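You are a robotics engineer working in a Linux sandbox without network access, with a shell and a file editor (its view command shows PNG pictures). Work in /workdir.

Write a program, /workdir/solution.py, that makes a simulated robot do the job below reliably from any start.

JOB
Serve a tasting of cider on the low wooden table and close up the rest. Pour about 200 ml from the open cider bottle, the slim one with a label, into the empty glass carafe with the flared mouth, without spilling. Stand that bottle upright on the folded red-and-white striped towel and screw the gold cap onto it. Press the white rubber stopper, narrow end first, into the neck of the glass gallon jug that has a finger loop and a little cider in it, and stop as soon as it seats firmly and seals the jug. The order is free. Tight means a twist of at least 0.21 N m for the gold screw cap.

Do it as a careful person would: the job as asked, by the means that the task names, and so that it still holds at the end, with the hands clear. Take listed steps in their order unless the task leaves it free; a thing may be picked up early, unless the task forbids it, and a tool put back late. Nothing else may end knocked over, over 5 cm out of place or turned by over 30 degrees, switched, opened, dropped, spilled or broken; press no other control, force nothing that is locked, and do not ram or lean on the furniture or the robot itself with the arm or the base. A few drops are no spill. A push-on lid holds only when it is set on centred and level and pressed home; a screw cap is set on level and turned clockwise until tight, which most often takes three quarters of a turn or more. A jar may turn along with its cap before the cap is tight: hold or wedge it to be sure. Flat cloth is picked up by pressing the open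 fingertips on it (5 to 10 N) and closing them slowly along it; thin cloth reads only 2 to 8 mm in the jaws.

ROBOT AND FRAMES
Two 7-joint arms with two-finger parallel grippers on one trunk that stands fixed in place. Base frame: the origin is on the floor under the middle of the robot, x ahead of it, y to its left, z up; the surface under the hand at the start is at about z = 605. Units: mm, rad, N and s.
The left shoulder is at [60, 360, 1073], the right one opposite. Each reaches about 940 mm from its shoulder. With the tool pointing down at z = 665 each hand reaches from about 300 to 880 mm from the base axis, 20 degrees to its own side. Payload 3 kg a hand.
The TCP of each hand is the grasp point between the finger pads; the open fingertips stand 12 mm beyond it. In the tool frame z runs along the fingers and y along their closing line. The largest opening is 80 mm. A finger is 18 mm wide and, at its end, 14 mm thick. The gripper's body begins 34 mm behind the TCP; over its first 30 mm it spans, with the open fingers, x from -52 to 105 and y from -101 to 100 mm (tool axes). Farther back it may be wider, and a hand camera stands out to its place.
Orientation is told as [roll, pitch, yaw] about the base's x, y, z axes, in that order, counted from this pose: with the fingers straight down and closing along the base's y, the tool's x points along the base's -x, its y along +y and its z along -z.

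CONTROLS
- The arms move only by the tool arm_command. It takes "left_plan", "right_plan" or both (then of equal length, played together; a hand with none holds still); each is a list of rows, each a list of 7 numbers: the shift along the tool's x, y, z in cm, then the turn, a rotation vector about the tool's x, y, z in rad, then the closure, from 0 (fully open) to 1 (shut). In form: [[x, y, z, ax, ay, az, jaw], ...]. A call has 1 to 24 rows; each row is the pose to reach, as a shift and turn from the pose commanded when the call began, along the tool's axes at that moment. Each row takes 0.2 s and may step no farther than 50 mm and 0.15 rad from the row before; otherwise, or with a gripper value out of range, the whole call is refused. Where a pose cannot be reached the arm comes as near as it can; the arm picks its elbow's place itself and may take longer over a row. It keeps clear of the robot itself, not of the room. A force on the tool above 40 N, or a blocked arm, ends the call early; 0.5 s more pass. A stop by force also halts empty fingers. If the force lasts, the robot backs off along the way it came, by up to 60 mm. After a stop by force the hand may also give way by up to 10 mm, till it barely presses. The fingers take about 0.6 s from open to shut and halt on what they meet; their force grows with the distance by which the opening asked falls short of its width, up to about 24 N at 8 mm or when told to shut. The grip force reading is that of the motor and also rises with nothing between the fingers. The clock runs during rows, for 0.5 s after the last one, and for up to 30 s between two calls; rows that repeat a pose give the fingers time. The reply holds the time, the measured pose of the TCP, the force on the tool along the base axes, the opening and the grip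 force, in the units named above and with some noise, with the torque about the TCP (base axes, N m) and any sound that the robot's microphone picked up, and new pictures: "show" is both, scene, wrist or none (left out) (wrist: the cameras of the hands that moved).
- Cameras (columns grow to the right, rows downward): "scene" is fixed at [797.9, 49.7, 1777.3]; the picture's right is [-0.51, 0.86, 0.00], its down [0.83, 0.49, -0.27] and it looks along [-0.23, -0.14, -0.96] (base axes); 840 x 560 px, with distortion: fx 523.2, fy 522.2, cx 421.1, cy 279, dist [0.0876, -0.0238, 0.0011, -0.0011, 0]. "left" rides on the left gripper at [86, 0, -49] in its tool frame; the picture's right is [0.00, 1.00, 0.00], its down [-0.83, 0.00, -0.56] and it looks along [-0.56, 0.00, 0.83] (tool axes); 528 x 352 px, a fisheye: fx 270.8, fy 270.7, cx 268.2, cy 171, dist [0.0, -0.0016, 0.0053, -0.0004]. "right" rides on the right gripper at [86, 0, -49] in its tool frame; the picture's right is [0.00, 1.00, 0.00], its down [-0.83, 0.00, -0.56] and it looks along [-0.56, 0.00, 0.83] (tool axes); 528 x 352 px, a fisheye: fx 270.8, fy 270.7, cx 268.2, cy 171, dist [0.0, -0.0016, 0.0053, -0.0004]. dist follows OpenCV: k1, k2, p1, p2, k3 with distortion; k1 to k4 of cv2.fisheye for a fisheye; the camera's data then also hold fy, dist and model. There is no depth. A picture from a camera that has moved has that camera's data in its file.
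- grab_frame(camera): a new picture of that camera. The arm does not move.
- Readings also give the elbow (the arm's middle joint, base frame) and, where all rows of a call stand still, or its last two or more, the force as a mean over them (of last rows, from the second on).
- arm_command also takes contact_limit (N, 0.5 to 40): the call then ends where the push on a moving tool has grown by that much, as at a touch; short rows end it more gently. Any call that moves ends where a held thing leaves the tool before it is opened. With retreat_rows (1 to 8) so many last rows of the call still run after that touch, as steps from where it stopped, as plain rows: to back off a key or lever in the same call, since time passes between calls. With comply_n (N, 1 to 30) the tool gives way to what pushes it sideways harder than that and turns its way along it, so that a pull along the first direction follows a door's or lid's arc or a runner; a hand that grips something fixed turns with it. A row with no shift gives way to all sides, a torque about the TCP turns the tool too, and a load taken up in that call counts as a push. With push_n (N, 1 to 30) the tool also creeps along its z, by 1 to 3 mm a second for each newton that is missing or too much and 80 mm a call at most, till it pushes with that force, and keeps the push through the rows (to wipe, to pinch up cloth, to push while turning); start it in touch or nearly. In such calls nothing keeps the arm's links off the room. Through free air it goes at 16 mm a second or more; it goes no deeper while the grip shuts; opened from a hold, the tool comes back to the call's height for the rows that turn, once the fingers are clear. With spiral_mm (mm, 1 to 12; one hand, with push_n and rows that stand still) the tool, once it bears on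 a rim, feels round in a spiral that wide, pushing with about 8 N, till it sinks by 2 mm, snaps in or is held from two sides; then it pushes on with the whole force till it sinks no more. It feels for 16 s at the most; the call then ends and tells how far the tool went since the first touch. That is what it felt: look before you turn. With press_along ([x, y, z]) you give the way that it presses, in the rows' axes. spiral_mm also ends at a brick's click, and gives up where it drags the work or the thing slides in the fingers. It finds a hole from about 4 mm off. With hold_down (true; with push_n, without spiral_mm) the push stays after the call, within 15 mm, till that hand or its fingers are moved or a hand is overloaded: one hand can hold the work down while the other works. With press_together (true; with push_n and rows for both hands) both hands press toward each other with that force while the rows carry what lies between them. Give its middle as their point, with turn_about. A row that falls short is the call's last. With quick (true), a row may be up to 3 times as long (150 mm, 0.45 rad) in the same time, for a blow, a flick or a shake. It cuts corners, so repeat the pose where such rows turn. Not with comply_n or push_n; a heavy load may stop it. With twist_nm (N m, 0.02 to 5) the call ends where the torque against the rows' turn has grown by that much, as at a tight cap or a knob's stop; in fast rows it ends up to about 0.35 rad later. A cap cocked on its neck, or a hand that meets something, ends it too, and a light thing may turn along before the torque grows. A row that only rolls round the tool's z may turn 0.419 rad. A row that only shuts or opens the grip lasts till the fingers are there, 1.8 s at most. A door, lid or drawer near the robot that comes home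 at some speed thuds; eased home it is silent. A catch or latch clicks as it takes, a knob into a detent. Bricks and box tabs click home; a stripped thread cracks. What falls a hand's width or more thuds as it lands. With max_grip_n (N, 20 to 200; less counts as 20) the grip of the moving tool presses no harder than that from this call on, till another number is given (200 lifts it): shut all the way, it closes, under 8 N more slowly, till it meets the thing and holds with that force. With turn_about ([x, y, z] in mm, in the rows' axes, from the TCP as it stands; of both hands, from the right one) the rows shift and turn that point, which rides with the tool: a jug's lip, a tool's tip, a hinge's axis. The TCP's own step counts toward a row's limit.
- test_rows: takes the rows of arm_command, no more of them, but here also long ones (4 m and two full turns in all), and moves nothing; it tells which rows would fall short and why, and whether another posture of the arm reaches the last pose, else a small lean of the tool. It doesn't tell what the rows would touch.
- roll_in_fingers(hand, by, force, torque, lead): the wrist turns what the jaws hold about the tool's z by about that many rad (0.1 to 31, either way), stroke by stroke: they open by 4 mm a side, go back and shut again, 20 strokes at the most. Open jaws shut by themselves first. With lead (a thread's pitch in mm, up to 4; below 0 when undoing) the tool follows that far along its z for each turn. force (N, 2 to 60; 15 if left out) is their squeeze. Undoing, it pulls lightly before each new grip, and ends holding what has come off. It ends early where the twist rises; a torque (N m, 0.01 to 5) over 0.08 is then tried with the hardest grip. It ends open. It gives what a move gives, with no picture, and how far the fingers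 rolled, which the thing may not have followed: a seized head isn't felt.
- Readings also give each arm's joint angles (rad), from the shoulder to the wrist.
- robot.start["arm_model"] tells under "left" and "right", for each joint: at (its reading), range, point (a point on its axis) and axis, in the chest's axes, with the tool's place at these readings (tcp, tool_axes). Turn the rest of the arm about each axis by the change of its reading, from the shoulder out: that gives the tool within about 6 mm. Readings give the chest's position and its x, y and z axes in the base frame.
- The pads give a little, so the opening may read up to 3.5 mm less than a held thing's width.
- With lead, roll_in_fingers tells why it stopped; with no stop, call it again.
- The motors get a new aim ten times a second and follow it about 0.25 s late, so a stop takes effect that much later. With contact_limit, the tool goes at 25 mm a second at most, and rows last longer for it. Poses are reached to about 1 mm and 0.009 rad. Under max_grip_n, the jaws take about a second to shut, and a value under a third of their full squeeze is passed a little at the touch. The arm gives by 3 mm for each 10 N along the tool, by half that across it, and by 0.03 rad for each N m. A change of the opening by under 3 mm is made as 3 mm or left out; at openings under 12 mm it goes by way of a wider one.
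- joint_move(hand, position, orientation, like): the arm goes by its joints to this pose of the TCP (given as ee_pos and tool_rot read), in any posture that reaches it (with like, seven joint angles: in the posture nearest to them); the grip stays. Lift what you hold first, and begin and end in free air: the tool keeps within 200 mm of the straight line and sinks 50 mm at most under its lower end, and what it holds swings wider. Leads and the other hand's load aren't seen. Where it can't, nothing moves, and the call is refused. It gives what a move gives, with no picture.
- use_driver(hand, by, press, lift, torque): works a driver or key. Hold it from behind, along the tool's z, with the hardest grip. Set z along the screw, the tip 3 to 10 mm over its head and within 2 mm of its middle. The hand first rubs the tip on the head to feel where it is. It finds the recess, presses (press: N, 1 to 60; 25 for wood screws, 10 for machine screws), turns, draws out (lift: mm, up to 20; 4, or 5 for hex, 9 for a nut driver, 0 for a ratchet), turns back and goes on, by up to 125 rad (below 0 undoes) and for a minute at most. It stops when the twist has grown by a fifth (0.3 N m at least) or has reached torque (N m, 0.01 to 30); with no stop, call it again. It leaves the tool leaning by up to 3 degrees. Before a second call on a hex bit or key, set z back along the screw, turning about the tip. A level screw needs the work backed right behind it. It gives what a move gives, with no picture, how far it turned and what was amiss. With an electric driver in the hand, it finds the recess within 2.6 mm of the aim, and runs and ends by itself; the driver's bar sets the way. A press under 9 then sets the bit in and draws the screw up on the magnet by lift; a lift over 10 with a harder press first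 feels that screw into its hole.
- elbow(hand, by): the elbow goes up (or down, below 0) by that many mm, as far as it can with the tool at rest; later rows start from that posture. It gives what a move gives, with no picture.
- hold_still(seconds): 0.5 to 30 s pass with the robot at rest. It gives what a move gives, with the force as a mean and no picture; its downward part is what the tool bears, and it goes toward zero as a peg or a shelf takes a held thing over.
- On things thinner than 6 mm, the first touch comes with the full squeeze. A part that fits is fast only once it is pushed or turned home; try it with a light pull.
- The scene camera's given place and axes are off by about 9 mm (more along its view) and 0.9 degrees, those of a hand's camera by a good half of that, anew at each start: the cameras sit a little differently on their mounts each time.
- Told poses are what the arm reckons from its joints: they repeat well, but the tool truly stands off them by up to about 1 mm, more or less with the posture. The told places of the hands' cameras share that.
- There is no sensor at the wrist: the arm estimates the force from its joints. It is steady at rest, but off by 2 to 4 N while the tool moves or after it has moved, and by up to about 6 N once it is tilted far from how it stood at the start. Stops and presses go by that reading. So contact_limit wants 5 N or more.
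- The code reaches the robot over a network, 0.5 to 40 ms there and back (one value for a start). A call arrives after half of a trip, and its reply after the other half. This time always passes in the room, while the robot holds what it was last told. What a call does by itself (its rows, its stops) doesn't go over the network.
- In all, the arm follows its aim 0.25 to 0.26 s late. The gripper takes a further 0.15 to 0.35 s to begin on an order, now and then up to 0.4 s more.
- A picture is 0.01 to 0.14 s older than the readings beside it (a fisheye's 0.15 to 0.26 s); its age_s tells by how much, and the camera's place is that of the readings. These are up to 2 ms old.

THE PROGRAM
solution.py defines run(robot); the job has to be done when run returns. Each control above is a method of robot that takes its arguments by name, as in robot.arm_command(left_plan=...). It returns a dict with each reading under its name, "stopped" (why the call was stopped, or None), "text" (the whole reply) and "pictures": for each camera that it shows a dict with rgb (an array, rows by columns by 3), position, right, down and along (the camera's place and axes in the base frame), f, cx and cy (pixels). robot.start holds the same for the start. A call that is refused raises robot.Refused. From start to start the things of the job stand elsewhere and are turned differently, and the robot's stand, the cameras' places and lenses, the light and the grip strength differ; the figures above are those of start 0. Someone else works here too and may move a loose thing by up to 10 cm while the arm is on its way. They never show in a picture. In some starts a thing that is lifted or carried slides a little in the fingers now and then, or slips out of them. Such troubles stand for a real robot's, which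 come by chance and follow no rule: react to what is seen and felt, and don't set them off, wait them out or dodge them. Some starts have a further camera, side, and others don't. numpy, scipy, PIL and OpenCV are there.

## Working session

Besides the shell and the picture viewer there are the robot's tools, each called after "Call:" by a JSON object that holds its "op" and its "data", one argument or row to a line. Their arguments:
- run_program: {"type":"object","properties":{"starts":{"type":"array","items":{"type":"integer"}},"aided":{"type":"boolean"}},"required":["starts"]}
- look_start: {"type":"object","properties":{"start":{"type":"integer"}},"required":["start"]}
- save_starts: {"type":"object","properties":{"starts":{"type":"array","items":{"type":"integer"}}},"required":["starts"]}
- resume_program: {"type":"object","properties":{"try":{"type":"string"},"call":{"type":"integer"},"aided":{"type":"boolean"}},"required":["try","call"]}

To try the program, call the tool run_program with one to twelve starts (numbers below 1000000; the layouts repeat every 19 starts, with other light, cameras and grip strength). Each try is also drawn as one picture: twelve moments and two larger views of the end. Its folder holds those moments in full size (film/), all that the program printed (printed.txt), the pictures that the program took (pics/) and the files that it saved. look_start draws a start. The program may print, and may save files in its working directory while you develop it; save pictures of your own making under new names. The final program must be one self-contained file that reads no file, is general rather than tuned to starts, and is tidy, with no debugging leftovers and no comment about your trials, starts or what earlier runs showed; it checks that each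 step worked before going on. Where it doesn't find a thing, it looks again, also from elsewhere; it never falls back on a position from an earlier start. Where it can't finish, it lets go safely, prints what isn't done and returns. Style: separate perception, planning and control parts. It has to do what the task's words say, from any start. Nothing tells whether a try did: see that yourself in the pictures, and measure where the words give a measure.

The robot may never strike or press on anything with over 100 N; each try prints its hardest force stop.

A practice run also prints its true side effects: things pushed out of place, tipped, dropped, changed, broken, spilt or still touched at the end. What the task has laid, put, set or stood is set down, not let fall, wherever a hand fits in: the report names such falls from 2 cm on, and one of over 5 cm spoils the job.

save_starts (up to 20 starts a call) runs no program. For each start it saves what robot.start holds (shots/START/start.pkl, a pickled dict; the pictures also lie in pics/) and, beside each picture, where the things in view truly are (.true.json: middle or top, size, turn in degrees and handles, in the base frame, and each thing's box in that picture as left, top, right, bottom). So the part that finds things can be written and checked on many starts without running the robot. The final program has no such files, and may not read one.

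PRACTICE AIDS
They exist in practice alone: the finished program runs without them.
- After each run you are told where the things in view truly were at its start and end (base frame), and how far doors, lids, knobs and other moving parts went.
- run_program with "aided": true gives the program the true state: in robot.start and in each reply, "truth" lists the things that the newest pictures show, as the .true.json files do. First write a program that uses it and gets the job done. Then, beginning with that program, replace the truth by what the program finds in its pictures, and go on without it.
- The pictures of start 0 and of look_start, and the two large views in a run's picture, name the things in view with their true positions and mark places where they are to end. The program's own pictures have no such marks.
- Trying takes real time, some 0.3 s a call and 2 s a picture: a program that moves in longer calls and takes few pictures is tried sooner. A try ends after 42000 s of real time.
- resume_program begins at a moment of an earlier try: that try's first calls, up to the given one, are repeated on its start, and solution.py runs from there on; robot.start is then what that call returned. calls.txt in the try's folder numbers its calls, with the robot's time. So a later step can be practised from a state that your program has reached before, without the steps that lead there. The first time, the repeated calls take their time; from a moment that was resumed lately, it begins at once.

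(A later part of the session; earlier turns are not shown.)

```bash
cd /workdir && cat src/c_perception.py
```

```text
# ----------------------------------------------------------------------------------------------
# Perception
# ----------------------------------------------------------------------------------------------

NO_BALLS = np.zeros((0, 4))
FIELD_OF_VIEW = 1.04      # rad off the axis; the corners beyond it are dark
TABLE_AREA = (290.0, 1090.0, -500.0, 400.0)
TABLE_MIDDLE = (420.0, 860.0, -260.0, 220.0)
WOOD, GOLD, WHITE, RED = range(4)
PLAIN_SCORES = {"carboy": 0.4, "jug": 0.55, "carafe": 0.5, "bottle": 0.42, "towel": 0.7, "stopper": 0.85, "cap": 0.85,
                "mouth": 0.25}
FOUND = 0.6
FARTHEST_MOVE = 120.0

# Straight edges of the open finger at +y, from end to end in the tool's frame, bright side to the right.
FINGER_EDGES = np.array([
    [9.24, -47.68, 10.50, 9.41, -47.71, -3.70], [9.04, -46.53, -4.57, -8.99, -46.21, -4.81],
    [7.22, -37.89, 11.71, 7.26, -47.59, 11.85], [9.27, -52.81, -3.72, 9.54, -52.55, 9.90],
    [11.65, -62.61, -21.19, 9.86, -53.62, -4.73], [-8.31, -46.07, -3.93, -8.63, -53.65, -18.25],
    [10.78, -63.32, -30.68, 10.92, -63.20, -21.07]]).reshape(-1, 2, 3)


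def area_grid(area, step):
    return np.stack(np.meshgrid(np.arange(*area[:2], step), np.arange(*area[2:], step), indexing="ij"), -1)


def blurred(image, sigma):
    return cv2.GaussianBlur(image, (0, 0), sigma)


def sample(image, pixels):
    """The image's values at any array of (column, row) places; zero outside."""
    flat = pixels.reshape(-1, 2).astype(np.float32)
    padded = np.concatenate([flat, np.zeros((-len(flat) % 1024, 2), np.float32)]).reshape(-1, 1024, 2)
    values = cv2.remap(image, padded, None, cv2.INTER_LINEAR)
    return values.reshape(-1, *image.shape[2:])[:len(flat)].reshape(pixels.shape[:-1] + image.shape[2:])


def ramp(values, low, high):
    return np.clip((values - low) / (high - low), 0, 1)


def finger_balls(opening):
    """Balls in the tool's frame that cover the hand as its own camera sees it."""
    finger = [(0, 5, 6, 12), (0, 5, -5, 12), (0, 14, -14, 14), (0, 20, -27, 15)]
    return np.array([(x, side * (opening / 2 + y), z, radius) for x, y, z, radius in finger for side in (1, -1)]
                    + [(0, y, -64, 36) for y in (-100, -70, -35, 0, 35, 70, 100)], float)


def placed(balls, place, axes):
    return np.c_[place + balls[:, :3] @ axes.T, balls[:, 3]]


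class View:
    """A picture of a hand camera. Balls that stand for the arms hide what lies behind them."""

    def __init__(self, picture, mount=np.zeros(6), wood=np.zeros(2), balls=NO_BALLS):
        self.picture, self.wood, self.balls = picture, wood, balls
        self.rgb = picture["rgb"].astype(np.float32)
        self.focal, self.centre = np.array([picture["f"], picture["fy"]]), np.array([picture["cx"], picture["cy"]])
        self.told_axes = squared_up(np.c_[picture["right"], picture["down"], picture["along"]])
        self.mounted(mount)

    def mounted(self, mount):
        """Correct the told pose by a shift and a turn along the camera's own axes."""
        self.mount = mount
        self.eye, self.axes = self.picture["position"] + self.told_axes @ mount[:3], self.told_axes @ turn(mount[3:])
        return self

    def in_tool_frame(self):
        right, down, along = CAMERA_AXES.T
        return View(dict(self.picture, position=CAMERA_PLACE, right=right, down=down, along=along), self.mount, self.wood)

    def stretch(self, angle):
        return np.polyval([*self.picture["dist"][3::-1], 1.0], angle ** 2)

    def project(self, points):
        local = (points - self.eye) @ self.axes
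        across = np.hypot(local[..., 0], local[..., 1]) + 1e-9
        angle = np.arctan2(across, local[..., 2])
        return local[..., :2] * (angle * self.stretch(np.minimum(angle, 1.3)) / across)[..., None] * self.focal + self.centre

    def depth_behind(self, balls):
        """How far the camera sees, for every fourth pixel."""
        rows, columns = np.mgrid[:self.rgb.shape[0]:4, :self.rgb.shape[1]:4]
        flat = (np.stack([columns, rows], -1) - self.centre) / self.focal
        bent = np.linalg.norm(flat, axis=-1, keepdims=True) + 1e-9
        angle = bent / self.stretch(bent)
        rays = np.concatenate([flat / bent * np.sin(angle), np.cos(angle)], -1) @ self.axes.T
        offsets = balls[:, :3] - self.eye
        along = rays @ offsets.T
        inside = balls[:, 3] ** 2 - (offsets ** 2).sum(1) + along ** 2
        front = along - np.sqrt(np.maximum(inside, 0))
        depth = np.where((inside > 0) & (front > 0), front, 5000.0).min(-1, initial=5000.0)
        depth[angle[..., 0] > FIELD_OF_VIEW] = 0
        return depth.astype(np.float32)

    @cached_property
    def depth(self):
        return self.depth_behind(self.balls)

    def shows(self, points, pixels, depth=None):
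        """1 for the points that are in plain sight, else 0."""
        nearness = 1 / np.maximum(self.depth if depth is None else depth, 1) - 1
        return (sample(nearness, pixels / 4) + 1) * np.linalg.norm(points - self.eye, axis=-1) < 1

    @cached_property
    def edges(self):
        """Edge direction as a doubled angle, with a length near 1 on any clear edge."""
        smooth = blurred(np.sqrt(self.rgb), 0.7)
        across, down = cv2.Sobel(smooth, -1, 1, 0), cv2.Sobel(smooth, -1, 0, 1)
        parts = [across ** 2 - down ** 2, 2 * across * down, across ** 2 + down ** 2]
        tensor = blurred(np.dstack([part.sum(2) for part in parts]), 0.7)
        return tensor[..., :2] / (tensor[..., 2:] + 6 * np.median(tensor[..., 2]) + 1e-6)

    @cached_property
    def tint(self):
        """Log ratios of red to green and of green to blue, less those of the table's wood."""
        light = np.log(blurred(self.rgb, 0.8) + 4)
        return (light[..., :2] - light[..., 1:] - self.wood).astype(np.float32)

    @cached_property
    def colours(self):
        """How much each pixel looks like wood, gold, white and red."""
        red, yellow = self.tint[..., 0], self.tint[..., 1]
        return np.dstack([ramp(np.hypot(red, 0.6 * yellow), 0.17, 0.1),
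                          ramp(yellow, 0.2, 0.45),
                          ramp(-red - yellow, 0.17, 0.3) * ramp(self.rgb.mean(2), 30, 60),
                          ramp(red - yellow, 0.25, 0.55) * ramp(red, 0.1, 0.3)]).astype(np.float32)


def about_the_tcp(change):
    """A camera mount that is turned about the TCP, not about the lens."""
    pivot = -CAMERA_AXES.T @ CAMERA_PLACE
    return np.r_[change[:3] + pivot - turn(change[3:]) @ pivot, change[3:]]


def mount_from_fingers(views):
    """The mount that lays the edges of the open fingers onto their mean picture."""
    ends = np.concatenate([FINGER_EDGES, FINGER_EDGES[:, ::-1] * [1, -1, 1]])
    points = (ends[:, :1] + (ends[:, 1:] - ends[:, :1]) * np.linspace(0.12, 0.88, 12)[:, None]).reshape(-1, 3)
    onward = points + np.repeat(0.1 * unit(ends[:, 1] - ends[:, 0]), 12, axis=0)
    whiteness = np.mean([np.sqrt(view.rgb.min(2)) for view in views], 0)
    camera, scale = views[0].in_tool_frame(), np.array([1, 1, 1, 0.003, 0.003, 0.003])

    def misfit(change, slopes, shifts=np.zeros(3)):
        camera.mounted(about_the_tcp(change * scale))
        moved = (shifts @ CAMERA_AXES.T)[..., None, :]
        pixels = camera.project(points - moved)
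        along = unit(camera.project(onward - moved) - pixels)
        down, across = (map_coordinates(slope, np.moveaxis(pixels, -1, 0)[::-1], order=1) for slope in slopes)
        rise = down * along[..., 0] - across * along[..., 1]
        fingers = (np.sign(rise) * np.sqrt(np.abs(rise) + 0.05)).reshape(*rise.shape[:-1], 2, -1).mean(-1)
        return 2e-4 * change[3:] @ change[3:] - fingers.mean(-1) + 0.25 * np.ptp(fingers, axis=-1)

    slopes = {sigma: np.gradient(blurred(whiteness, sigma)) for sigma in (3, 2, 0.9)}
    shifts = np.stack(combinations(np.arange(-15, 15.1, 1.25), np.arange(-15, 15.1, 1.25), np.arange(-24, 25, 3.0)), 1)
    fits = []
    for shift in shifts[np.argsort(misfit(np.zeros(6), slopes[3], shifts))[:3]]:
        change = np.r_[shift, 0, 0, 0]
        for sigma in (2, 0.9):
            change = minimize(misfit, change, (slopes[sigma],), "Powell", options=dict(xtol=1e-2, ftol=1e-5)).x
        fits.append(change)
    return about_the_tcp(min(fits, key=lambda fit: misfit(fit, slopes[0.9])) * scale)


def mount_from_grain(views, mount):
    """The mount, tilted about the TCP till the table's grain agrees between the views."""
    table, grains, seen = at_height(area_grid(TABLE_AREA, 3.0), TABLE_Z).reshape(-1, 3), [], 0
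    for view in views:
        far = cv2.resize(view.depth, view.rgb.shape[1::-1]) > 4000
        bare = cv2.erode((far & (view.colours[..., WOOD] > 0.1)).astype(np.float32), np.ones((11, 11)))
        light = np.log(view.rgb.mean(2) + 8)
        grain = blurred(light, 1.0) - blurred(light, 3.0)
        grains.append(np.dstack([np.tanh(grain / (2.2 * np.median(np.abs(grain[bare > 0])))) * bare, bare]))
        seen = seen + sample(bare, view.mounted(mount).project(table))
    table = table[seen > 1.5]

    def tilted(milliradians):
        tilt = about_the_tcp(np.r_[0, 0, 0, milliradians / 1000, 0])
        return np.r_[tilt[:3] + turn(tilt[3:]) @ mount[:3], turn_vector(turn(tilt[3:]) @ turn(mount[3:]))]

    def discord(milliradians):
        grain, bare = np.array([sample(image, view.mounted(tilted(milliradians)).project(table))
                                for view, image in zip(views, grains)]).transpose(2, 0, 1)
        return -(grain.sum(0) ** 2 - (grain ** 2).sum(0)).sum() / ((grain ** 2 * (bare.sum(0) - bare)).sum() + 1e-6)

    guess = min(grid_around(0, 16, 4.0), key=discord)
    simplex = guess + np.array([[0, 0], [2, 0], [0, 2]])
    return tilted(minimize(discord, guess, method="Nelder-Mead", options=dict(initial_simplex=simplex, xatol=0.1, fatol=1)).x)


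def calibrate(views):
    """A camera's mount and its tint of wood, from views of the table with the fingers open."""
    middle = at_height(area_grid(TABLE_MIDDLE, 10.0), TABLE_Z)
    wood = np.median(np.concatenate([sample(view.tint, view.project(middle))[view.shows(middle, view.project(middle))]
                                     for view in views]), 0)
    views = [View(view.picture, wood=wood, balls=view.balls) for view in views]
    return mount_from_grain(views, mount_from_fingers(views)), wood


def outline_match(views, shape, feet, frames=None, blur=0.0):
    """For each foot, how well the shape's outline lies on edges, and in how many views' worth it shows."""
    match, shown, whole = 0.0, 0.0, 0.0
    for view in views:
        if frames is None:
            points, outward, weights = shape.outline(view.eye - feet)
        else:
            points, outward, weights = shape.outline(((view.eye - feet)[:, None] @ frames)[:, 0])
            points, outward = points @ frames.transpose(0, 2, 1), outward @ frames.transpose(0, 2, 1)
        points = points + feet[:, None]
        pixels = view.project(points)
        across, down = np.moveaxis(view.project(points + 0.2 * outward) - pixels, -1, 0)
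        edges = sample(blurred(view.edges, blur) if blur else view.edges, pixels)
        agreement = (edges[..., 0] * (across ** 2 - down ** 2) + edges[..., 1] * 2 * across * down) / (across ** 2 + down ** 2 + 1e-12)
        visible = weights * view.shows(points, pixels)
        match, shown, whole = match + (agreement * visible).sum(1), shown + visible.sum(1), whole + weights.sum(1)
    return match / (shown + 0.15 * whole), len(views) * shown / whole


@dataclass
class Sighting:
    """The best place found for a thing, how well it fits there and in how many views' worth it shows."""
    xy: np.ndarray
    score: float
    shown: float


def refined(views, shape, xy, reach, z=TABLE_Z):
    """The upright shape's best place within reach of xy."""
    for span, step in ((reach, max(reach / 7, 0.75)), (1.5, 0.25)):
        places = grid_around(xy, span, step)
        scores, shown = outline_match(views, shape, at_height(places, z))
        best = scores.argmax()
        xy = places[best]
    return Sighting(xy, scores[best], shown[best])


def apart_from(places, things, margin):
    """Which of the places lie clear of the footprints of the things."""
    clear = np.ones(len(places), bool)
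    for name, xy in things.items():
        radius = TOWEL_SIDE / 2 if name == "towel" else SHAPES[name].radius
        clear &= np.linalg.norm(places - xy, axis=1) > radius + margin
    return clear


def glass_balls(things):
    return np.vstack([NO_BALLS] + [standing(things[name]).balls(SHAPES[name]) for name in GLASSWARE if name in things])


def area_around(xy, reach):
    return xy[0] - reach, xy[0] + reach, xy[1] - reach, xy[1] + reach


def find_glass(views, name, area, things):
    shape = SHAPES[name]
    places = area_grid(area, 7.0).reshape(-1, 2)
    scores = np.concatenate([outline_match(views, shape, at_height(part, TABLE_Z), blur=1.5)[0]
                             for part in np.array_split(places, 1 + len(places) // 2000)])
    taken = {other: xy for other, xy in things.items() if other in GLASSWARE}
    return refined(views, shape, places[np.argmax(scores - ~apart_from(places, taken, shape.radius - 15))], 5.0)


class ColourMap:
    """The views' colours laid onto a level plane over an area and a border around it."""

    def __init__(self, views, area, step, border, z, things):
        cells = at_height(area_grid(np.add(area, np.array([-1, 1, -1, 1]) * border * step), step), z)
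        self.colours, self.shown = 0.0, 0.0
        for view in views:
            pixels = view.project(cells)
            through_glass = ~view.shows(cells, pixels, view.depth_behind(glass_balls(things)))
            weight = (view.shows(cells, pixels) * np.where(through_glass, 0.1, 1.0)).astype(np.float32)
            self.colours, self.shown = self.colours + sample(view.colours, pixels) * weight[..., None], self.shown + weight
        self.inner = (slice(border, -border),) * 2
        self.places = cells[self.inner].reshape(-1, 3)[:, :2]
        self.offsets = grid_around(0, border * step, step).reshape(2 * border + 1, -1, 2)

    def mean(self, image, patch):
        """The image's mean under the patch, for each place of the area."""
        return cv2.filter2D(image, -1, (patch / patch.sum()).astype(np.float32))[self.inner].ravel()

    def share(self, colour, patch):
        return self.mean(self.colours[..., colour], patch) / (self.mean(self.shown, patch) + 0.15)

    def best(self, scores, patch):
        index = scores.argmax()
        return Sighting(self.places[index], scores[index], self.mean(self.shown, patch)[index])


def find_small(views, name, area, things):
    """The cap or the stopper, however it lies: a spot of its colour with wood around it."""
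    plane = ColourMap(views, area, 2.5, 20, TABLE_Z + SHAPES[name].height / 2, things)
    radius = np.linalg.norm(plane.offsets, axis=-1)
    spot, ring, colour = radius < 17, (radius > 34) & (radius < 48), GOLD if name == "cap" else WHITE
    scores = (plane.share(colour, spot) - 1.5 * plane.share(colour, ring)) * ramp(plane.share(WOOD, ring), 0.1, 0.4)
    return plane.best(scores * apart_from(plane.places, things, 10), spot)


def find_towel(views, area, things):
    """A square of cloth with red stripes in it and wood around it."""
    plane = ColourMap(views, area, 4.0, 36, TABLE_Z + TOWEL_HEIGHT / 2, things)
    red, white, wood = (plane.colours[..., colour] / (plane.shown + 0.15) for colour in (RED, WHITE, WOOD))
    cloth, sightings = 2.5 * red + 0.3 * white - wood, []
    for angle in np.radians(np.arange(0, 90, 10)):
        out = np.abs(plane.offsets @ about_z(angle)[:2, :2]).max(-1) - TOWEL_SIDE / 2
        inside, around = ramp(out, 2, -2), ramp(out, 2, 6) * (out < 26)
        scores = (plane.mean(cloth, inside) - 0.6 * plane.mean(cloth, around)) * ramp(plane.mean(red, inside), 0.01, 0.08)
        sightings.append(plane.best(scores, inside))
    return max(sightings, key=lambda sighting: sighting.score)


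def find(views, name, area, things):
    """Search an area for one thing, given the known places. A plain sighting scores about 1."""
    others = {other: xy for other, xy in things.items() if other != name}
    if name == "towel":
        sighting = find_towel(views, area, others)
    else:
        sighting = (find_glass if name in GLASSWARE else find_small)(views, name, area, others)
    return Sighting(sighting.xy, sighting.score / PLAIN_SCORES[name], sighting.shown)


def seems_moved(views, name, things):
    """Whether the views speak against the thing's known place."""
    here = find(views, name, area_around(things[name], 3.5), things)
    if here.shown < 0.6 or here.score > 0.8:
        return False
    best = find(views, name, area_around(things[name], FARTHEST_MOVE), things)
    elsewhere = best.score > max(FOUND, here.score + 0.3) and np.linalg.norm(best.xy - things[name]) > 10
    return elsewhere or (here.score < 0.2 and here.shown > 0.85)


def find_slide(view, name):
    """How far the held thing seems to have slid in the fingers of the hand that took the view."""
    grip, camera, best = GRIPS[name], view.in_tool_frame(), np.zeros(3)
    for share, count, blur in ((1.0, 17, 3.0), (0.2, 9, 1.2), (0.05, 7, 0.0)):
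        slides = best + np.stack(combinations(*np.outer(grip.widest_slide, np.linspace(-share, share, count))), 1)
        scores = outline_match([camera], SHAPES[name], *grip.slid(slides), blur)[0]
        best = slides[np.argmax(scores - 0.03 * np.abs(slides / grip.widest_slide).sum(1))]
    return best


def crossed_bearings(views, shape, xy, z=TABLE_Z):
    """Where the lines of sight to an upright shape cross, which small faults of the shape do not shift."""
    sightings = [refined([view], shape, xy, 9.0, z) for view in views]
    points = np.array([sighting.xy for sighting in sightings])
    along = unit(points - [view.eye[:2] for view in views])
    weights = np.array([max(sighting.score, 0.01) ** 2 for sighting in sightings])[:, None, None]
    trust = weights * (np.eye(2) - 0.95 * along[:, :, None] * along[:, None, :])
    crossing = np.linalg.solve(trust.sum(0), (trust @ points[..., None]).sum(0))[:, 0]
    return Sighting(crossing, np.mean([sighting.score for sighting in sightings]) / PLAIN_SCORES["mouth"], len(views))


def cider_in_carafe(empty, view, carafe):
    """The volume in the carafe, from where its near and far walls differ from the view of it empty.

    Seen from a little above, the amber of the near wall deepens steadily from the floor up to the surface.
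    """
    heights, around = np.arange(-8, 60, 0.5), np.linspace(-0.8, 0.8, 17)
    bearing = np.arctan2(*(view.eye[:2] - carafe)[::-1])

    def change(angles):
        wall = at_height(carafe, TABLE_Z) + CARAFE_BORE * heading(angles) + np.outer(heights, UP)[:, None]
        now, before = (np.log(sample(seen.rgb, seen.project(wall)) + 6) for seen in (view, empty))
        return (now - before).mean(1)

    def steepest_drop(profile, low, high):
        drop = np.correlate(np.pad(profile, 6, "edge"), np.r_[np.ones(6), 0, -np.ones(6)], "valid")
        return heights[np.argmax(np.where((heights >= low) & (heights <= high), drop, -np.inf))]

    near, far = change(bearing + around), change(bearing + np.pi + 0.7 * around)
    exposure = np.median(near[:10], 0)
    amber, shade = (near - exposure) @ [1, 0, -1], -(far - exposure).mean(1)
    peak = np.argmax(amber - 0.008 * np.maximum(heights - CARAFE_FLOOR, 0))
    rising = (heights < heights[peak]) & (amber > 0.06) & (amber < 0.3)
    if amber[peak] < 0.3 or rising.sum() < 3:
        return 200 * float(np.clip(amber[heights < 25].max() - 0.03, 0, 0.3))
    floor = np.clip(np.polyfit(amber[rising], heights[rising], 1)[1], CARAFE_FLOOR - 5, CARAFE_FLOOR + 5)
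    level = steepest_drop(amber, heights[peak], heights[peak] + 14)
    level = 0.6 * level + 0.4 * steepest_drop(shade, level - 6, level + 6)
    return np.pi * CARAFE_BORE ** 2 * (level - floor - 0.5) / 1000
```

```bash
cd /workdir && cat src/d_plan.py src/e_moves.py
```

```text
# ----------------------------------------------------------------------------------------------
# Planning
# ----------------------------------------------------------------------------------------------

# Balls (x, y, z, radius) in the left tool's frame; the right hand is their mirror image.
FINGER_BALLS = [(0, y, z, 11) for y in (-46, 46) for z in (2, -14)]
PALM_BALLS = ([(0, y, z, 31) for y in (-72, -36, 0, 36, 72) for z in (-65, -75)]
              + [(0, y, -48, 14) for y in (-86, -56, 56, 86)]
              + [(0, -58, -28, 11), (0, 58, -28, 11), (86, 0, -54, 24), (55, 0, -80, 14), (-38, 0, -55, 20)])
WRIST_BALLS = [(0, 0, -125, 46), (0, 0, -165, 46), (0, 0, -207, 50), (0, 0, -240, 48),
               (-42, 42, -130, 36), (0, -80, -105, 20)]
TOOL_BALLS = np.array(FINGER_BALLS + PALM_BALLS + WRIST_BALLS, float)
HAND_BALLS = len(FINGER_BALLS) + len(PALM_BALLS)

BEAM_FRONT, BEAM_TOP = 190.0, 745.0
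POLE = (-60.0, 0.0, 45.0, 1800.0)
EASY_POSTURE = np.array([0.0, 0.3, 0.0, 1.8, 0.0, 1.3, -0.8])
POSTURE_SPREAD = np.array([0.6, 0.5, 0.6, 0.4, 1.2, 0.6, 1.5])
STRETCHED_ELBOW = 0.5
LEAST_ROOM, AMPLE_ROOM = 5.0, 45.0
LEAST_PLAY, AMPLE_PLAY = 0.1, 0.45
# Ways to carry the bottle, as (swerve, rise, price): straight, around either side, over everything.
DETOURS = [(0, 0, 0), (110, 0, 10), (-110, 0, 10), (220, 0, 20), (-220, 0, 20), (0, 290, 45)]


class Arm:
    """Kinematics of one arm; every method takes a batch of postures."""

    def __init__(self, start, hand):
        model, chest = start["arm_model"][hand], np.array(start["chest position"])
        self.side = SIDE[hand]
        self.rest = np.array(model["at"])
        self.low, self.high = np.array(model["range"]).T
        self.low[3] = max(self.low[3], STRETCHED_ELBOW)
        self.points = np.vstack([model["point"], model["tcp"]]) + chest
        self.axes = unit(model["axis"])
        self.tool_axes = squared_up(np.array(model["tool_axes"]).T)
        self.cross = np.cross(np.eye(3), self.axes[:, None])

    def forward(self, q):
        """TCP, tool axes, joint points and joint axes."""
        angle = (np.atleast_2d(q) - self.rest)[..., None, None]
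        turns = np.eye(3) + np.sin(angle) * self.cross + (1 - np.cos(angle)) * (self.cross @ self.cross)
        frame = np.broadcast_to(np.eye(3), turns[:, 0].shape)
        place = np.broadcast_to(self.points[0], (len(turns), 3))
        points, axes = [], []
        for joint, link in enumerate(np.diff(self.points, axis=0)):
            points.append(place)
            axes.append(frame @ self.axes[joint])
            frame = frame @ turns[:, joint]
            place = place + frame @ link
        return place, frame @ self.tool_axes, np.stack(points, 1), np.stack(axes, 1)

    def step_toward(self, q, place, axes, damping=1e-4):
        """The smallest joint change toward a pose, which is how the robot follows rows."""
        tcp, tool, points, joint_axes = self.forward(q)
        columns = np.concatenate([np.cross(joint_axes, tcp[:, None] - points) / 1000, joint_axes], 2)
        miss = np.c_[(place - tcp) / 1000, turn_vector(axes @ tool.transpose(0, 2, 1))]
        gram = columns.transpose(0, 2, 1) @ columns + damping * np.eye(6)
        return (columns @ np.linalg.solve(gram, miss[..., None]))[..., 0], np.abs(miss).max(1)

    def solve(self, q, place, axes):
        """Postures that reach the poses from the guesses q, and which of them succeeded."""
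        for damping in [1e-2] * 22 + [1e-4] * 14:
            change, miss = self.step_toward(q, place, axes, damping)
            change *= np.minimum(1, 0.5 / (np.abs(change).max(1, keepdims=True) + 1e-9))
            q = np.clip(q + change, self.low + 1.5 * LEAST_PLAY, self.high - 1.5 * LEAST_PLAY)
        return q, miss < 1e-3

    def play(self, q):
        """How far the nearest joint is from its limit."""
        return np.minimum(q - self.low, self.high - q).min(-1)

    def balls(self, q, load=NO_BALLS):
        """Centres and radii of balls that enclose the load, hand, wrist and links, in that order."""
        tcp, tool, points, axes = self.forward(q)
        shoulder, elbow, wrist = points[:, 1], points[:, 3], points[:, 5]
        upper, fore, inward = -self.side * axes[:, 2], self.side * axes[:, 4], -self.side * axes[:, 5]
        links = [(wrist + inward * 10, 56), (wrist + inward * 72, 54), (wrist + fore * 50 + inward * 80, 40),
                 (wrist + fore * 100 + inward * 75, 38), (wrist + fore * 150 + inward * 55, 42)]
        links += [(wrist + fore * d, 60) for d in (210, 260, 320)]
        links += [(elbow + axes[:, 3] * d, 60) for d in (-50, 0, 50)]
        links += [(shoulder + upper * d, 62) for d in (240, 160, 80, 0)]
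        carried = np.vstack([load, TOOL_BALLS * [1, self.side, 1, 1]])
        centres = np.concatenate([tcp[:, None] + carried[:, :3] @ tool.transpose(0, 2, 1),
                                  np.stack([centre for centre, _ in links], 1)], 1)
        return centres, np.r_[carried[:, 3], [radius for _, radius in links]]

    def body(self, q, load=NO_BALLS):
        """The balls of all the postures in one list."""
        centres, radii = self.balls(q, load)
        return np.c_[centres.reshape(-1, 3), np.tile(radii, len(centres))]


def gap_to_cylinder(centres, x, y, radius, top):
    out, over = np.hypot(centres[..., 0] - x, centres[..., 1] - y) - radius, centres[..., 2] - top
    return np.hypot(np.maximum(out, 0), np.maximum(over, 0)) + np.minimum(np.maximum(out, over), 0)


def detour(start, goal, aside, rise):
    """Three poses that lead from each start pose to its goal pose."""
    way, swing = goal[0] - start[0], turn_vector(start[1].transpose(0, 2, 1) @ goal[1])
    offset = aside * unit(np.cross(UP, way + 1e-6)) + rise * UP
    shares = (0.0, 1.0) if rise else (0.25, 0.75)
    return [(start[0] + way * share + offset, start[1] @ turn(swing * share)) for share in shares] + [goal]


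@dataclass
class Choices:
    """Candidate motions: for each its option's number, first and last posture, and worst margins."""
    option: np.ndarray
    first: np.ndarray
    last: np.ndarray
    room: np.ndarray
    play: np.ndarray

    def __len__(self):
        return len(self.option)

    def take(self, index):
        return Choices(*(column[index] for column in vars(self).values()))

    def fork(self, count):
        """Each choice repeated count times, numbered anew."""
        forked = self.take(np.repeat(np.arange(len(self)), count))
        forked.option = np.arange(len(forked))
        return forked

    def afresh(self):
        """The same choices, with the margins of the way so far forgotten."""
        return Choices(self.option, self.first, self.last, *np.full((2, len(self)), np.inf))

    def merit(self):
        return np.minimum(self.room, AMPLE_ROOM) + 80 * np.minimum(self.play, AMPLE_PLAY)


class Planner:
    """Finds motions of one arm among the things on the table and the other arm."""

    def __init__(self, arm, posture, places, other_balls, load=NO_BALLS):
        self.arm, self.posture, self.places, self.load = arm, posture, places, load
        self.other_centres, self.other_radii = other_balls[:, :3], other_balls[:, 3]
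        self.random = np.random.default_rng(0)

    def room(self, q, touching=()):
        """Least gap to anything. The hand and its load may come up to the things named in touching."""
        centres, radii = self.arm.balls(q, self.load)
        tips, hand = len(self.load) + len(FINGER_BALLS), len(self.load) + HAND_BALLS
        gap = centres[..., 2] - TABLE_Z + 15
        gap[:, :tips] += 35
        gap[:, :hand] += 15
        gap = np.minimum(gap, np.hypot(np.maximum(centres[..., 0] - BEAM_FRONT, 0),
                                       np.maximum(centres[..., 2] - BEAM_TOP, 0)))
        gap = np.minimum(gap, gap_to_cylinder(centres, *POLE))
        for name, xy in self.places:
            first = hand if name in touching else 0
            for radius, height in ENVELOPES[name]:
                near = gap_to_cylinder(centres[:, first:], xy[0], xy[1], radius, TABLE_Z + height)
                gap[:, first:] = np.minimum(gap[:, first:], near)
        apart = (centres ** 2).sum(-1)[..., None] - 2 * centres @ self.other_centres.T + (self.other_centres ** 2).sum(1)
        gap = np.minimum(gap, (np.sqrt(np.maximum(apart, 0)) - self.other_radii).min(-1) - 20)
        return (gap - radii).min(1)

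    def staying(self):
        """The one choice of going on from the present posture."""
        q = self.posture[None]
        return Choices(np.arange(1), q, q, np.full(1, np.inf), np.full(1, np.inf))

    def entering(self, place, axes, guesses=14, touching=()):
        """Choices of posture for each of the poses."""
        count = len(axes)
        option = np.repeat(np.arange(count), guesses)
        q = EASY_POSTURE + self.random.normal(size=(len(option), 7)) * POSTURE_SPREAD
        q[::guesses] = self.posture
        q, solved = self.arm.solve(np.clip(q, self.arm.low, self.arm.high),
                                   np.broadcast_to(place, (count, 3))[option], axes[option])
        room = self.room(q, touching)
        return Choices(option, q, q, room, self.arm.play(q)).take(solved & (room > LEAST_ROOM))

    def following(self, choices, route, touching=()):
        """The choices that can go on along the route: straight moves to one pose per option."""
        for place, axes in route:
            if not len(choices):
                break
            place = place[choices.option] if np.ndim(place) == 2 else place
            axes = axes[choices.option] if np.ndim(axes) == 3 else axes
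            q, room, play = choices.last, choices.room, choices.play
            tcp, tool = self.arm.forward(q)[:2]
            swing = turn_vector(tool.transpose(0, 2, 1) @ axes)
            steps = 1 + int(max(np.linalg.norm(place - tcp, axis=1).max() / 25, np.linalg.norm(swing, axis=1).max() / 0.13))
            for share in np.arange(1, steps + 1) / steps:
                before, aim = q, (tcp + (place - tcp) * share, tool @ turn(swing * share))
                for _ in range(2):
                    change, miss = self.arm.step_toward(q, *aim)
                    q = q + change
                smooth = (miss < 0.01) & (np.abs(q - before).max(1) < 0.4)
                room = np.minimum(room, self.room(q, touching))
                play = np.where(smooth, np.minimum(play, self.arm.play(q)), -1)
            choices = Choices(choices.option, choices.first, q, room, play)
            choices = choices.take((room > LEAST_ROOM) & (play > LEAST_PLAY))
        return choices

    def trace(self, choice, route):
        """The postures that one choice passes along the route."""
        q = [choice.last]
        for place, axes in route:
            tcp, tool = (part[0] for part in self.arm.forward(q[-1])[:2])
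            swing = turn_vector(tool.T @ axes)
            steps = 1 + int(max(np.linalg.norm(place - tcp) / 70, np.linalg.norm(swing) / 0.3))
            for share in np.arange(1, steps + 1) / steps:
                q.append(q[-1])
                for _ in range(3):
                    q[-1] = q[-1] + self.arm.step_toward(q[-1], tcp + (place - tcp) * share, tool @ turn(swing * share))[0]
        return np.vstack(q)

    def carrying(self, choices, goal, onward=(), touching=()):
        """The best choices for taking the upright bottle to goal and onward, and their route to goal."""
        start, best = self.arm.forward(choices.last)[:2], (-np.inf, choices.take([]), None)
        for aside, rise, price in DETOURS:
            if best[0] > AMPLE_ROOM + 80 * AMPLE_PLAY - 15 - price:
                break
            route = detour(start, goal, aside, rise)
            found = self.ranked(self.following(self.following(choices, route), onward, touching))
            if len(found) and found.merit()[0] - price > best[0]:
                best = found.merit()[0] - price, found, route
        return best[1:]

    def joint_path(self, goal):
        """Postures to pass on the way to goal with room to spare, or None."""
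        here = self.posture
        need = min(30.0, self.room(here)[0] - 3, self.room(goal)[0] - 3)
        shares = np.linspace(0, 1, 25)[:, None]
        if self.room(here + (goal - here) * shares).min() > need:
            return [goal]
        spread = self.random.uniform(0.15, 0.7, (150, 1))
        vias = here + (goal - here) * self.random.uniform(0.2, 0.8, (150, 1)) + spread * self.random.normal(size=(150, 7))
        vias = vias[self.arm.play(vias) > 2 * LEAST_PLAY]
        for via in sorted(vias, key=lambda v: np.linalg.norm(v - here) + np.linalg.norm(v - goal)):
            if self.room(np.vstack([here + (via - here) * shares, via + (goal - via) * shares])).min() > need:
                return [via, goal]
        return None

    def ranked(self, choices, cost=None):
        """The choices from best to worst; cost is a price for each option."""
        worth = choices.merit() - 3 * np.linalg.norm(choices.first - self.posture, axis=1)
        if cost is not None:
            worth = worth - cost[choices.option]
        return choices.take(np.argsort(-worth))


YAWS = np.radians(np.arange(-180, 180, 10.0))
APPROACH = 60.0           # straight way of the open hand onto the bottle
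HOVER = 200.0             # of the open hand over the start of that way
LIFT = 50.0
CLEAR_Z = 1000.0          # a hand that points down passes over the glassware from this height on
LIP_RADIUS = 12.0
TILT_OVER_MOUTH = np.radians(55)
LAST_TILT = np.radians(96)
OVER_MOUTH = 45.0         # of a held closure while the hand looks at the mouth
STROKE = 2.4              # rad that the wrist turns the cap by in one go


def pick(route, option):
    """One option's poses out of a route that has a pose for each option."""
    return [(place[option] if np.ndim(place) == 2 else place, axes[option] if np.ndim(axes) == 3 else axes)
            for place, axes in route]


def raised(pose, height):
    return pose[0] + height * UP, pose[1]


def holding_pose(name, foot, yaw, hold=None):
    """Tool pose that has the held thing upright with its foot at a point."""
    usual = GRIPS[name].stance()
    hold = hold or usual
    lean = np.arctan2(np.cross(hold.axis, usual.axis)[1], hold.axis @ usual.axis)
    axes = (from_the_side if name == "bottle" else from_above)(yaw) @ turn([0.0, lean, 0.0])
    return foot - axes @ hold.foot, axes


def backed_off(pose):
    return pose[0] - APPROACH * pose[1][..., 2] + 20 * UP, pose[1]


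def pouring_pose(carafe, yaw, way, tilt, hold):
    """Tool pose for the bottle rolled by tilt to one side (way), its lip over or on its way to the carafe."""
    yaw, way = np.broadcast_arrays(yaw, way)
    forward = -way[..., None] * from_the_side(yaw)[..., 1]
    axes = from_the_side(yaw) @ about_z(way * tilt)
    lip = hold.point(SHAPES["bottle"].height) - way[..., None] * [0.0, LIP_RADIUS, 0.0]
    share = min(tilt / TILT_OVER_MOUTH, 1.0)
    ahead = np.interp(share, [0, 0.5, 1], [-115, -58, -11])
    over_rim = SHAPES["carafe"].height + 12 + 30 / np.tan(np.clip(tilt, TILT_OVER_MOUTH, np.pi / 2))
    height = np.interp(share, [0, 1], [SHAPES["bottle"].height + LIFT, over_rim])
    return at_height(carafe, TABLE_Z + height) + forward * ahead - (axes @ lip[..., None])[..., 0], axes


def tilting_route(carafe, yaw, way, first, last, hold, step=0.24):
    tilts = np.linspace(first, last, 2 + int(abs(last - first) / step))[1:]
    return [pouring_pose(carafe, yaw, way, tilt, hold) for tilt in tilts]


def rolling_route(pose, angle):
    return [(pose[0], pose[1] @ about_z(part)) for part in np.linspace(0, angle, 2 + int(abs(angle)))[1:]]


def plan_descent(planner, name, xy):
    """Ways to come down on the cap or stopper from above, one option for each of YAWS."""
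    grasp = holding_pose(name, at_height(xy, TABLE_Z), YAWS)
    choices = planner.entering(at_height(xy, CLEAR_Z), grasp[1], 6)
    return planner.following(planner.following(choices, [raised(grasp, 60)]), [grasp], (name,))


def plan_closing(planner, name, vessel, xy, hold, looks, screwing):
    """Ways to look at a mouth from sides a quarter turn apart, then to set the closure on it."""
    mouth = at_height(xy, TABLE_Z + SHAPES[vessel].height)
    above = [holding_pose(name, mouth + OVER_MOUTH * UP, YAWS - quarter * np.pi / 2, hold) for quarter in range(looks)[::-1]]
    seat = holding_pose(name, mouth - 15 * UP, YAWS, hold)
    choices = planner.entering(*raised(above[0], 25), 8)
    route = above + [seat] + (rolling_route(seat, STROKE) if screwing else [])
    return planner.following(choices, route, (vessel,)), above


def plan_pour(planner, choices, carafe, hold):
    """Ways to carry the lifted bottle beside the carafe and tilt it, with their route, yaw and way."""
    _, yaw, way = combinations(choices.option, YAWS[::2], [1.0, -1.0])
    found, route = planner.carrying(choices.fork(len(YAWS)), pouring_pose(carafe, yaw, way, 0.0, hold),
                                    tilting_route(carafe, yaw, way, 0.0, LAST_TILT, hold), ("carafe",))
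    return found, route, yaw, way


def plan_standing(planner, choices, spots, z, hold, touching=(), leaving=False):
    """Ways to carry the lifted bottle over one of the spots and lower it, with their route, foot and yaw."""
    _, spot, yaw = combinations(choices.option, np.arange(len(spots)), YAWS[::2] if len(spots) > 1 else YAWS)
    feet = at_height(spots, z)[spot]
    down = holding_pose("bottle", feet, yaw, hold)
    onward = [down] + ([backed_off(down), raised(backed_off(down), HOVER)] if leaving else [])
    found, route = planner.carrying(choices.fork(len(yaw) // len(choices)), raised(down, LIFT), onward, touching)
    return found, route, feet, yaw


def plan_bottle_grasp(planner, bottle):
    """Ways to take the bottle from the side and lift it, one option for each of YAWS."""
    grasp = holding_pose("bottle", at_height(bottle, TABLE_Z), YAWS)
    choices = planner.following(planner.entering(*raised(backed_off(grasp), HOVER)), [backed_off(grasp)])
    return planner.ranked(planner.following(choices, [grasp, raised(grasp, LIFT)], ("bottle",)))


def plan_lookout(planner, target, points, blockers, elevations, distances, earlier=(), descent=0.0):
    """Ways to camera poses around the target, priced for what hides the points and for eyes used earlier."""
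    bearing, elevation, distance = combinations(YAWS, elevations, distances)
    toward_eye = heading(bearing) * np.cos(elevation)[:, None] + np.outer(np.sin(elevation), UP)
    eyes = target + distance[:, None] * toward_eye
    lines = points - eyes[:, None]
    offsets = blockers[:, :3] - eyes[:, None]
    along = lines @ offsets.transpose(0, 2, 1)
    lengths = (lines ** 2).sum(-1, keepdims=True)
    share = np.clip(along / lengths, 0, (TABLE_Z - eyes[:, None, 2:]) / np.minimum(lines[..., 2:], -1))
    gaps = np.sqrt(np.abs((offsets ** 2).sum(-1)[:, None] - 2 * share * along + share ** 2 * lengths)) - blockers[:, 3]
    cost = 150 * ramp(gaps.min(-1, initial=np.inf), 15, 0).mean(1)
    cost += (distance - distances[0]) / 15 + 80 * np.abs(elevation - elevations[0])
    for eye in earlier:
        cost += 80 * ramp(toward_eye @ unit(eye - target), 0.7, 1.0)
    pose = looking(eyes, target, UP)
    return planner.following(planner.entering(*raised(pose, descent), 5), [pose]), cost, pose
```

```bash
cd /workdir && cat src/f_control.py src/g_cell.py
```

```text
# ----------------------------------------------------------------------------------------------
# Control
# ----------------------------------------------------------------------------------------------

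FULL_OPENING = 80.0


class Rig:
    """The robot's controls in terms of poses in the base frame."""

    def __init__(self, robot):
        self.robot = robot
        self.readings = robot.start
        self.arms = {hand: Arm(robot.start, hand) for hand in HANDS}
        self.closure = {hand: 0.0 for hand in HANDS}
        self.sounds = ""

    def call(self, control, **arguments):
        """Run a control, keep its readings and return why it was cut short, if it was."""
        try:
            self.readings = getattr(self.robot, control)(**arguments)
        except self.robot.Refused as refusal:
            raise Trouble(f"the robot refused a move ({refusal})") from refusal
        self.sounds += str(self.readings.get("heard") or "")
        return self.readings["stopped"]

    def pose(self, hand):
        attitude = Rotation.from_euler("xyz", self.readings[hand + "_tool_rot"]).as_matrix()
        return np.array(self.readings[hand + "_ee_pos"]), attitude @ TOOL_DOWN

    def posture(self, hand):
        return np.array(self.readings[hand + "_joint angles"])

    def opening(self, hand):
        return self.readings[hand + "_grip_width"]

    def force(self, hand):
        return np.array(self.readings[hand + "_wrist_force"])

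    def rest(self, seconds=0.5):
        self.call("hold_still", seconds=seconds)

    def picture(self, camera):
        return self.robot.grab_frame(camera=camera)["pictures"][camera]

    def rows(self, hand, steps, **options):
        """Play steps (shift in mm, turn in rad; tool axes). Returns why they were cut short, if they were."""
        plan = [[*map(float, np.asarray(step[:3]) / 10), *map(float, step[3:]), self.closure[hand]] for step in steps]
        return self.call("arm_command", **{hand + "_plan": plan}, **options)

    def grip(self, hand, opening):
        self.closure[hand] = float(1 - opening / FULL_OPENING)
        self.rows(hand, np.zeros((3, 6)))
        return self.opening(hand)

    def glide(self, hand, route, speed=150.0, spin=0.55, **options):
        """Go through the poses in straight lines, easing in and out. Returns why it stopped, if it did."""
        poses = [self.pose(hand), *route]
        legs = [(b[0] - a[0], turn_vector(a[1].T @ b[1])) for a, b in zip(poses, poses[1:])]
        ends = np.cumsum([1e-3 + max(np.linalg.norm(shift) / speed, np.linalg.norm(swing) / spin) for shift, swing in legs])
        count = int(np.ceil(ends[-1] / 0.2)) + (2 if ends[-1] > 0.4 else 0)
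        pace = np.minimum(np.minimum(np.arange(1, count + 1), np.arange(count, 0, -1)), 3.0)
        aims = []
        for progress in np.interp(np.cumsum(pace) / pace.sum() * ends[-1], np.r_[0, ends], np.arange(len(poses))):
            leg = min(int(progress), len(legs) - 1)
            aims.append((poses[leg][0] + legs[leg][0] * (progress - leg), poses[leg][1] @ turn(legs[leg][1] * (progress - leg))))
        place, axes = poses[0]
        for batch in np.array_split(np.arange(count), int(np.ceil(count / 20))):
            steps = [np.r_[axes.T @ (aims[i][0] - place), turn_vector(axes.T @ aims[i][1])] for i in batch]
            if self.rows(hand, steps, **options):
                return self.readings["stopped"]
            place, axes = aims[batch[-1]]
        return None

    def miss(self, hand, place, axes):
        here, tool = self.pose(hand)
        return np.linalg.norm(place - here), np.linalg.norm(turn_vector(tool.T @ axes))

    def go(self, hand, route, within=1.5, **options):
        """Glide along the route and correct the last pose till it is within so many mm."""
        if self.glide(hand, route, **options):
            raise Trouble(f"the {hand} hand met something on its way")
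        for _ in range(3):
            shift, swing = self.miss(hand, *route[-1])
            if shift > 25 or swing > 0.15:
                raise Trouble(f"the {hand} hand fell short of a pose")
            if max(shift, swing * 150) < within:
                break
            self.glide(hand, route[-1:])

    def swing(self, hand, postures):
        """Go through the postures by the joints, in hops short enough to keep to the planned way."""
        arm = self.arms[hand]
        for goal in postures:
            here = self.posture(hand)
            hops = int(np.ceil(np.abs(goal - here).max() / 0.8))
            for share in np.arange(1, hops + 1) / hops:
                q = here + (goal - here) * share
                place, axes = (part[0] for part in arm.forward(q)[:2])
                with warnings.catch_warnings():
                    warnings.filterwarnings("ignore", "Gimbal lock")
                    attitude = Rotation.from_matrix(axes @ TOOL_DOWN).as_euler("xyz")
                if self.call("joint_move", hand=hand, position=place.tolist(), orientation=attitude.tolist(), like=q.tolist()):
                    raise Trouble(f"the {hand} arm met something on its way")


# ----------------------------------------------------------------------------------------------
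# The workcell: what is known of the table, kept up to date by looking, and safe moves on it
# ----------------------------------------------------------------------------------------------

# Views of the left camera as (eye, target, picture's down); the right camera's are their mirror image.
SURVEY = np.array([((560, 400, 1150), (620, 130, 605), (0.3, -1, 0)), ((600, 170, 1130), (600, 40, 605), (-0.2, -1, 0)),
                   ((400, 230, 1200), (660, 60, 605), (1, -0.3, 0)), ((470, 20, 1160), (660, 0, 605), (1, 0, 0)),
                   ((420, -40, 1130), (600, 120, 605), (0.5, 1, 0))])
SECOND_SURVEY = np.array([((640, 420, 1200), (700, 200, 605), (0, -1, 0)), ((680, 200, 1220), (720, 100, 605), (0, -1, 0)),
                          ((380, 330, 1130), (560, 200, 605), (1, -0.6, 0))])
OVERVIEW = np.array([(540, 430, 1170), (620, 40, 605), (0.2, -1, 0)])
ASIDE = np.array([400.0, 480.0, 1150.0])
SEARCH_ORDER = ("carboy", "jug", "carafe", "bottle", "towel", "stopper", "cap")


def mirrored(points, hand):
    return points * [1, SIDE[hand], 1]


class Workcell:
    def __init__(self, robot):
        self.rig = Rig(robot)
        self.cameras = {hand: () for hand in HANDS}
        self.places = {}          # of the things that stand on the table
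        self.gripped = {}         # hand: name of what it grips
        self.slides = {}          # hand: how far that thing has slid in the fingers
        self.taken_from = {}      # the last places of the things that were lifted
        self.doubted = set()      # things that have to be looked for again
        self.steady = set()       # things that were doubted in this step and had not moved
        self.worktop = None       # an area that is sure to be table
        self.false_slide = {}     # hand: the slide that its camera shows for a thing that has not slid

    def carries(self, hand):
        return hand in self.gripped and self.gripped[hand] not in self.places

    def free_hands(self):
        return [hand for hand in HANDS if hand not in self.gripped]

    def hold(self, hand):
        return GRIPS[self.gripped[hand]].stance(self.slides[hand])

    def load(self, hand):
        return self.hold(hand).balls(SHAPES[self.gripped[hand]]) if self.carries(hand) else NO_BALLS

    def body(self, hand):
        return self.rig.arms[hand].body(self.rig.posture(hand), self.load(hand))

    def place(self, name):
        if name not in self.places:
            self.doubted.add(name)
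            raise Trouble(f"the {name} was not found")
        return self.places[name]

    def planner(self, hand, lifting=None, other_balls=None):
        """A planner for the hand as it is, or as it will be once it has lifted the thing named."""
        obstacles = [("unseen" if name in self.doubted and name in GLASSWARE[:3] else name, xy)
                     for name, xy in self.places.items() if name != lifting]
        load = GRIPS[lifting].stance().balls(SHAPES[lifting]) if lifting else self.load(hand)
        other_balls = self.body(OTHER[hand]) if other_balls is None else other_balls
        return Planner(self.rig.arms[hand], self.rig.posture(hand), obstacles, other_balls, load)

    def enter(self, planner, hand, choices, cost=None):
        """Swing the arm into the first posture of the best choice that it can get to, and return that choice."""
        choices = planner.ranked(choices, cost)
        for index in range(min(len(choices), 12)):
            path = planner.joint_path(choices.first[index])
            if path is not None:
                self.rig.swing(hand, path)
                return choices.option[index]
        raise NoWay(f"the {hand} arm has no free way to its work")

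    def rise(self, hand):
        """Take the hand straight up from among the glassware, as far as the arm can."""
        place, axes = self.rig.pose(hand)
        planner = Planner(self.rig.arms[hand], self.rig.posture(hand), [], self.body(OTHER[hand]))
        for height in np.arange(CLEAR_Z - place[2], 15, -50):
            if len(planner.following(planner.staying(), [raised((place, axes), height)])):
                self.rig.go(hand, [raised((place, axes), height)], within=10)
                return

    def stand_by(self, hand):
        """Take the hand out of the way, to where its camera overlooks the table."""
        place, axes = looking(*mirrored(OVERVIEW, hand))
        if self.rig.miss(hand, place, axes)[0] > 20:
            self.rise(hand)
            planner = self.planner(hand)
            self.enter(planner, hand, planner.entering(place, axes[None], 24))

    def view(self, hand):
        rig = self.rig
        links = rig.arms[hand].body(rig.posture(hand))[len(TOOL_BALLS):]
        in_hand = np.vstack([finger_balls(rig.opening(hand)), self.load(hand)])
        balls = np.vstack([self.body(OTHER[hand]), links, placed(in_hand, *rig.pose(hand))])
        return View(rig.picture(hand), *self.cameras[hand], balls=balls)

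    def settled_view(self, hand):
        self.rig.rest()
        return self.view(hand)

    def sweep(self, hand, viewpoints):
        """Views from high above the table, with the other hand aside."""
        views = []
        for viewpoint in viewpoints:
            self.rig.go(hand, [looking(*mirrored(viewpoint, hand))], within=10, speed=200)
            views.append(self.settled_view(hand))
        self.rig.go(hand, [(mirrored(ASIDE, hand), TOOL_DOWN)], within=10, speed=200)
        return views

    def survey(self):
        """Calibrate both cameras and find everything, looking from further places if need be."""
        self.rig.go("right", [(mirrored(ASIDE, "right"), TOOL_DOWN)], within=10, speed=200)
        views = []
        for viewpoints in (SURVEY, SECOND_SURVEY):
            for hand in HANDS:
                swept = self.sweep(hand, viewpoints)
                self.cameras[hand] = self.cameras[hand] or calibrate(swept)
                views += [View(view.picture, *self.cameras[hand], view.balls) for view in swept]
            self.places = {}
            for name in SEARCH_ORDER:
                sighting = find(views, name, TABLE_AREA, self.places)
                if sighting.score > FOUND:
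                    self.places[name] = sighting.xy
            if all(name in self.places for name in SEARCH_ORDER[1:]):
                break
        self.worktop = np.array(list(self.places.values()))

    def review(self, *hands):
        """Check by these cameras that everything still stands in its place, and return their views."""
        self.rig.rest()
        views = [self.view(hand) for hand in hands]
        for name in set(self.places) - self.steady - set(self.gripped.values()):
            if seems_moved(views, name, self.places):
                self.doubted.add(name)
        if self.doubted:
            raise Trouble(f"the {' and the '.join(sorted(self.doubted))} did not stay in place")
        return views

    def confirm(self, views, name, reach=14.0):
        """The place of a thing, corrected by close views."""
        sighting = find(views, name, area_around(self.place(name), reach), self.places)
        if sighting.score < FOUND and sighting.shown > 0.6 and name not in self.steady:
            self.doubted.add(name)
            raise Trouble(f"the {name} is not where it was")
        if sighting.score >= FOUND:
            self.places[name] = sighting.xy
        return self.places[name]

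    def look_at(self, name, xy, earlier=()):
        """Bring the right camera to a clear view from above of a thing at xy."""
        self.rise("right")
        height = min(ENVELOPES[name][-1][1], 250)
        points = np.vstack([at_height(grid_around(xy, 60, 60), TABLE_Z + z) for z in (10, height)])
        others = {other: place for other, place in self.places.items() if other != name}
        planner = self.planner("right")
        choices, cost, _ = plan_lookout(planner, points.mean(0), points, np.vstack([self.body("left"), glass_balls(others)]),
                                        (0.9, 0.7, 1.1), (460, 560), earlier)
        self.enter(planner, "right", choices, cost)

    def locate(self, name):
        """Look for a thing from several sides: first near where it was, then all over the table."""
        last = self.places.get(name, self.worktop.mean(0))
        known = {other: xy for other, xy in self.places.items() if other not in self.doubted}
        views, aim = [], last
        for area in [area_around(last, FARTHEST_MOVE)] * 3 * (name in self.places) + [TABLE_AREA] * 3:
            self.look_at(name, aim, [view.eye for view in views])
            views.append(self.settled_view("right"))
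            sighting = find(views, name, area, known)
            if sighting.score > FOUND and sighting.shown > (1.5 if name in GLASSWARE else 0.8):
                if np.linalg.norm(sighting.xy - last) < 8:
                    self.steady.add(name)
                self.places[name] = sighting.xy
                self.doubted.remove(name)
                return
            aim = sighting.xy if sighting.score > FOUND else last
        self.doubted.remove(name)
        raise Trouble(f"the {name} was not found")

    def take_hold(self, hand, name):
        """Shut the fingers on a thing and check by their opening that they have it."""
        if abs(self.rig.grip(hand, 0.0) - GRIPS[name].width) > 3.5:
            self.rig.grip(hand, FULL_OPENING)
            self.doubted.add(name)
            raise Trouble(f"the fingers missed the {name}")
        self.gripped[hand], self.slides[hand] = name, np.zeros(3)
        self.false_slide[hand] = find_slide(self.view(hand), name) if name == "bottle" else np.zeros(3)

    def regrip_bottle(self):
        """Open the fingers, so that the bottle settles on its foot, and shut them again."""
        self.rig.grip("left", FULL_OPENING)
        self.take_hold("left", "bottle")
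        self.slides["left"][0] = self.rig.pose("left")[0][2] - TABLE_Z - GRASP_HEIGHT

    def lift(self, hand):
        """Lift the gripped thing off the table, unless it is in the air already."""
        if not self.carries(hand):
            self.taken_from[self.gripped[hand]] = self.places.pop(self.gripped[hand])
            self.rig.go(hand, [raised(self.rig.pose(hand), LIFT)], within=10, speed=70)

    def regroup(self):
        """Take stock after any trouble: see what the hands still hold and look for what is in doubt."""
        for hand in list(self.gripped):
            self.check_hold(hand)
        for name in [name for name in SEARCH_ORDER if name in self.doubted]:
            if "left" not in self.gripped:
                self.stand_by("left")
            self.locate(name)

    def let_go(self, hand, opening=FULL_OPENING):
        self.rig.grip(hand, opening)
        del self.gripped[hand]

    def check_hold(self, hand):
        """The stance of the held thing in the fingers, corrected if it has slid."""
        name, known = self.gripped[hand], self.slides[hand]
        if self.rig.opening(hand) < 0.75 * GRIPS[name].width:
            self.let_go(hand)
            self.doubted.add(name)
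            raise Trouble(f"the {name} slipped out of the fingers")
        seen = find_slide(self.view(hand), name) - self.false_slide[hand]
        self.slides[hand] = np.where(np.abs(seen - known) > GRIPS[name].least_slide, seen, known)
        return self.hold(hand)
```

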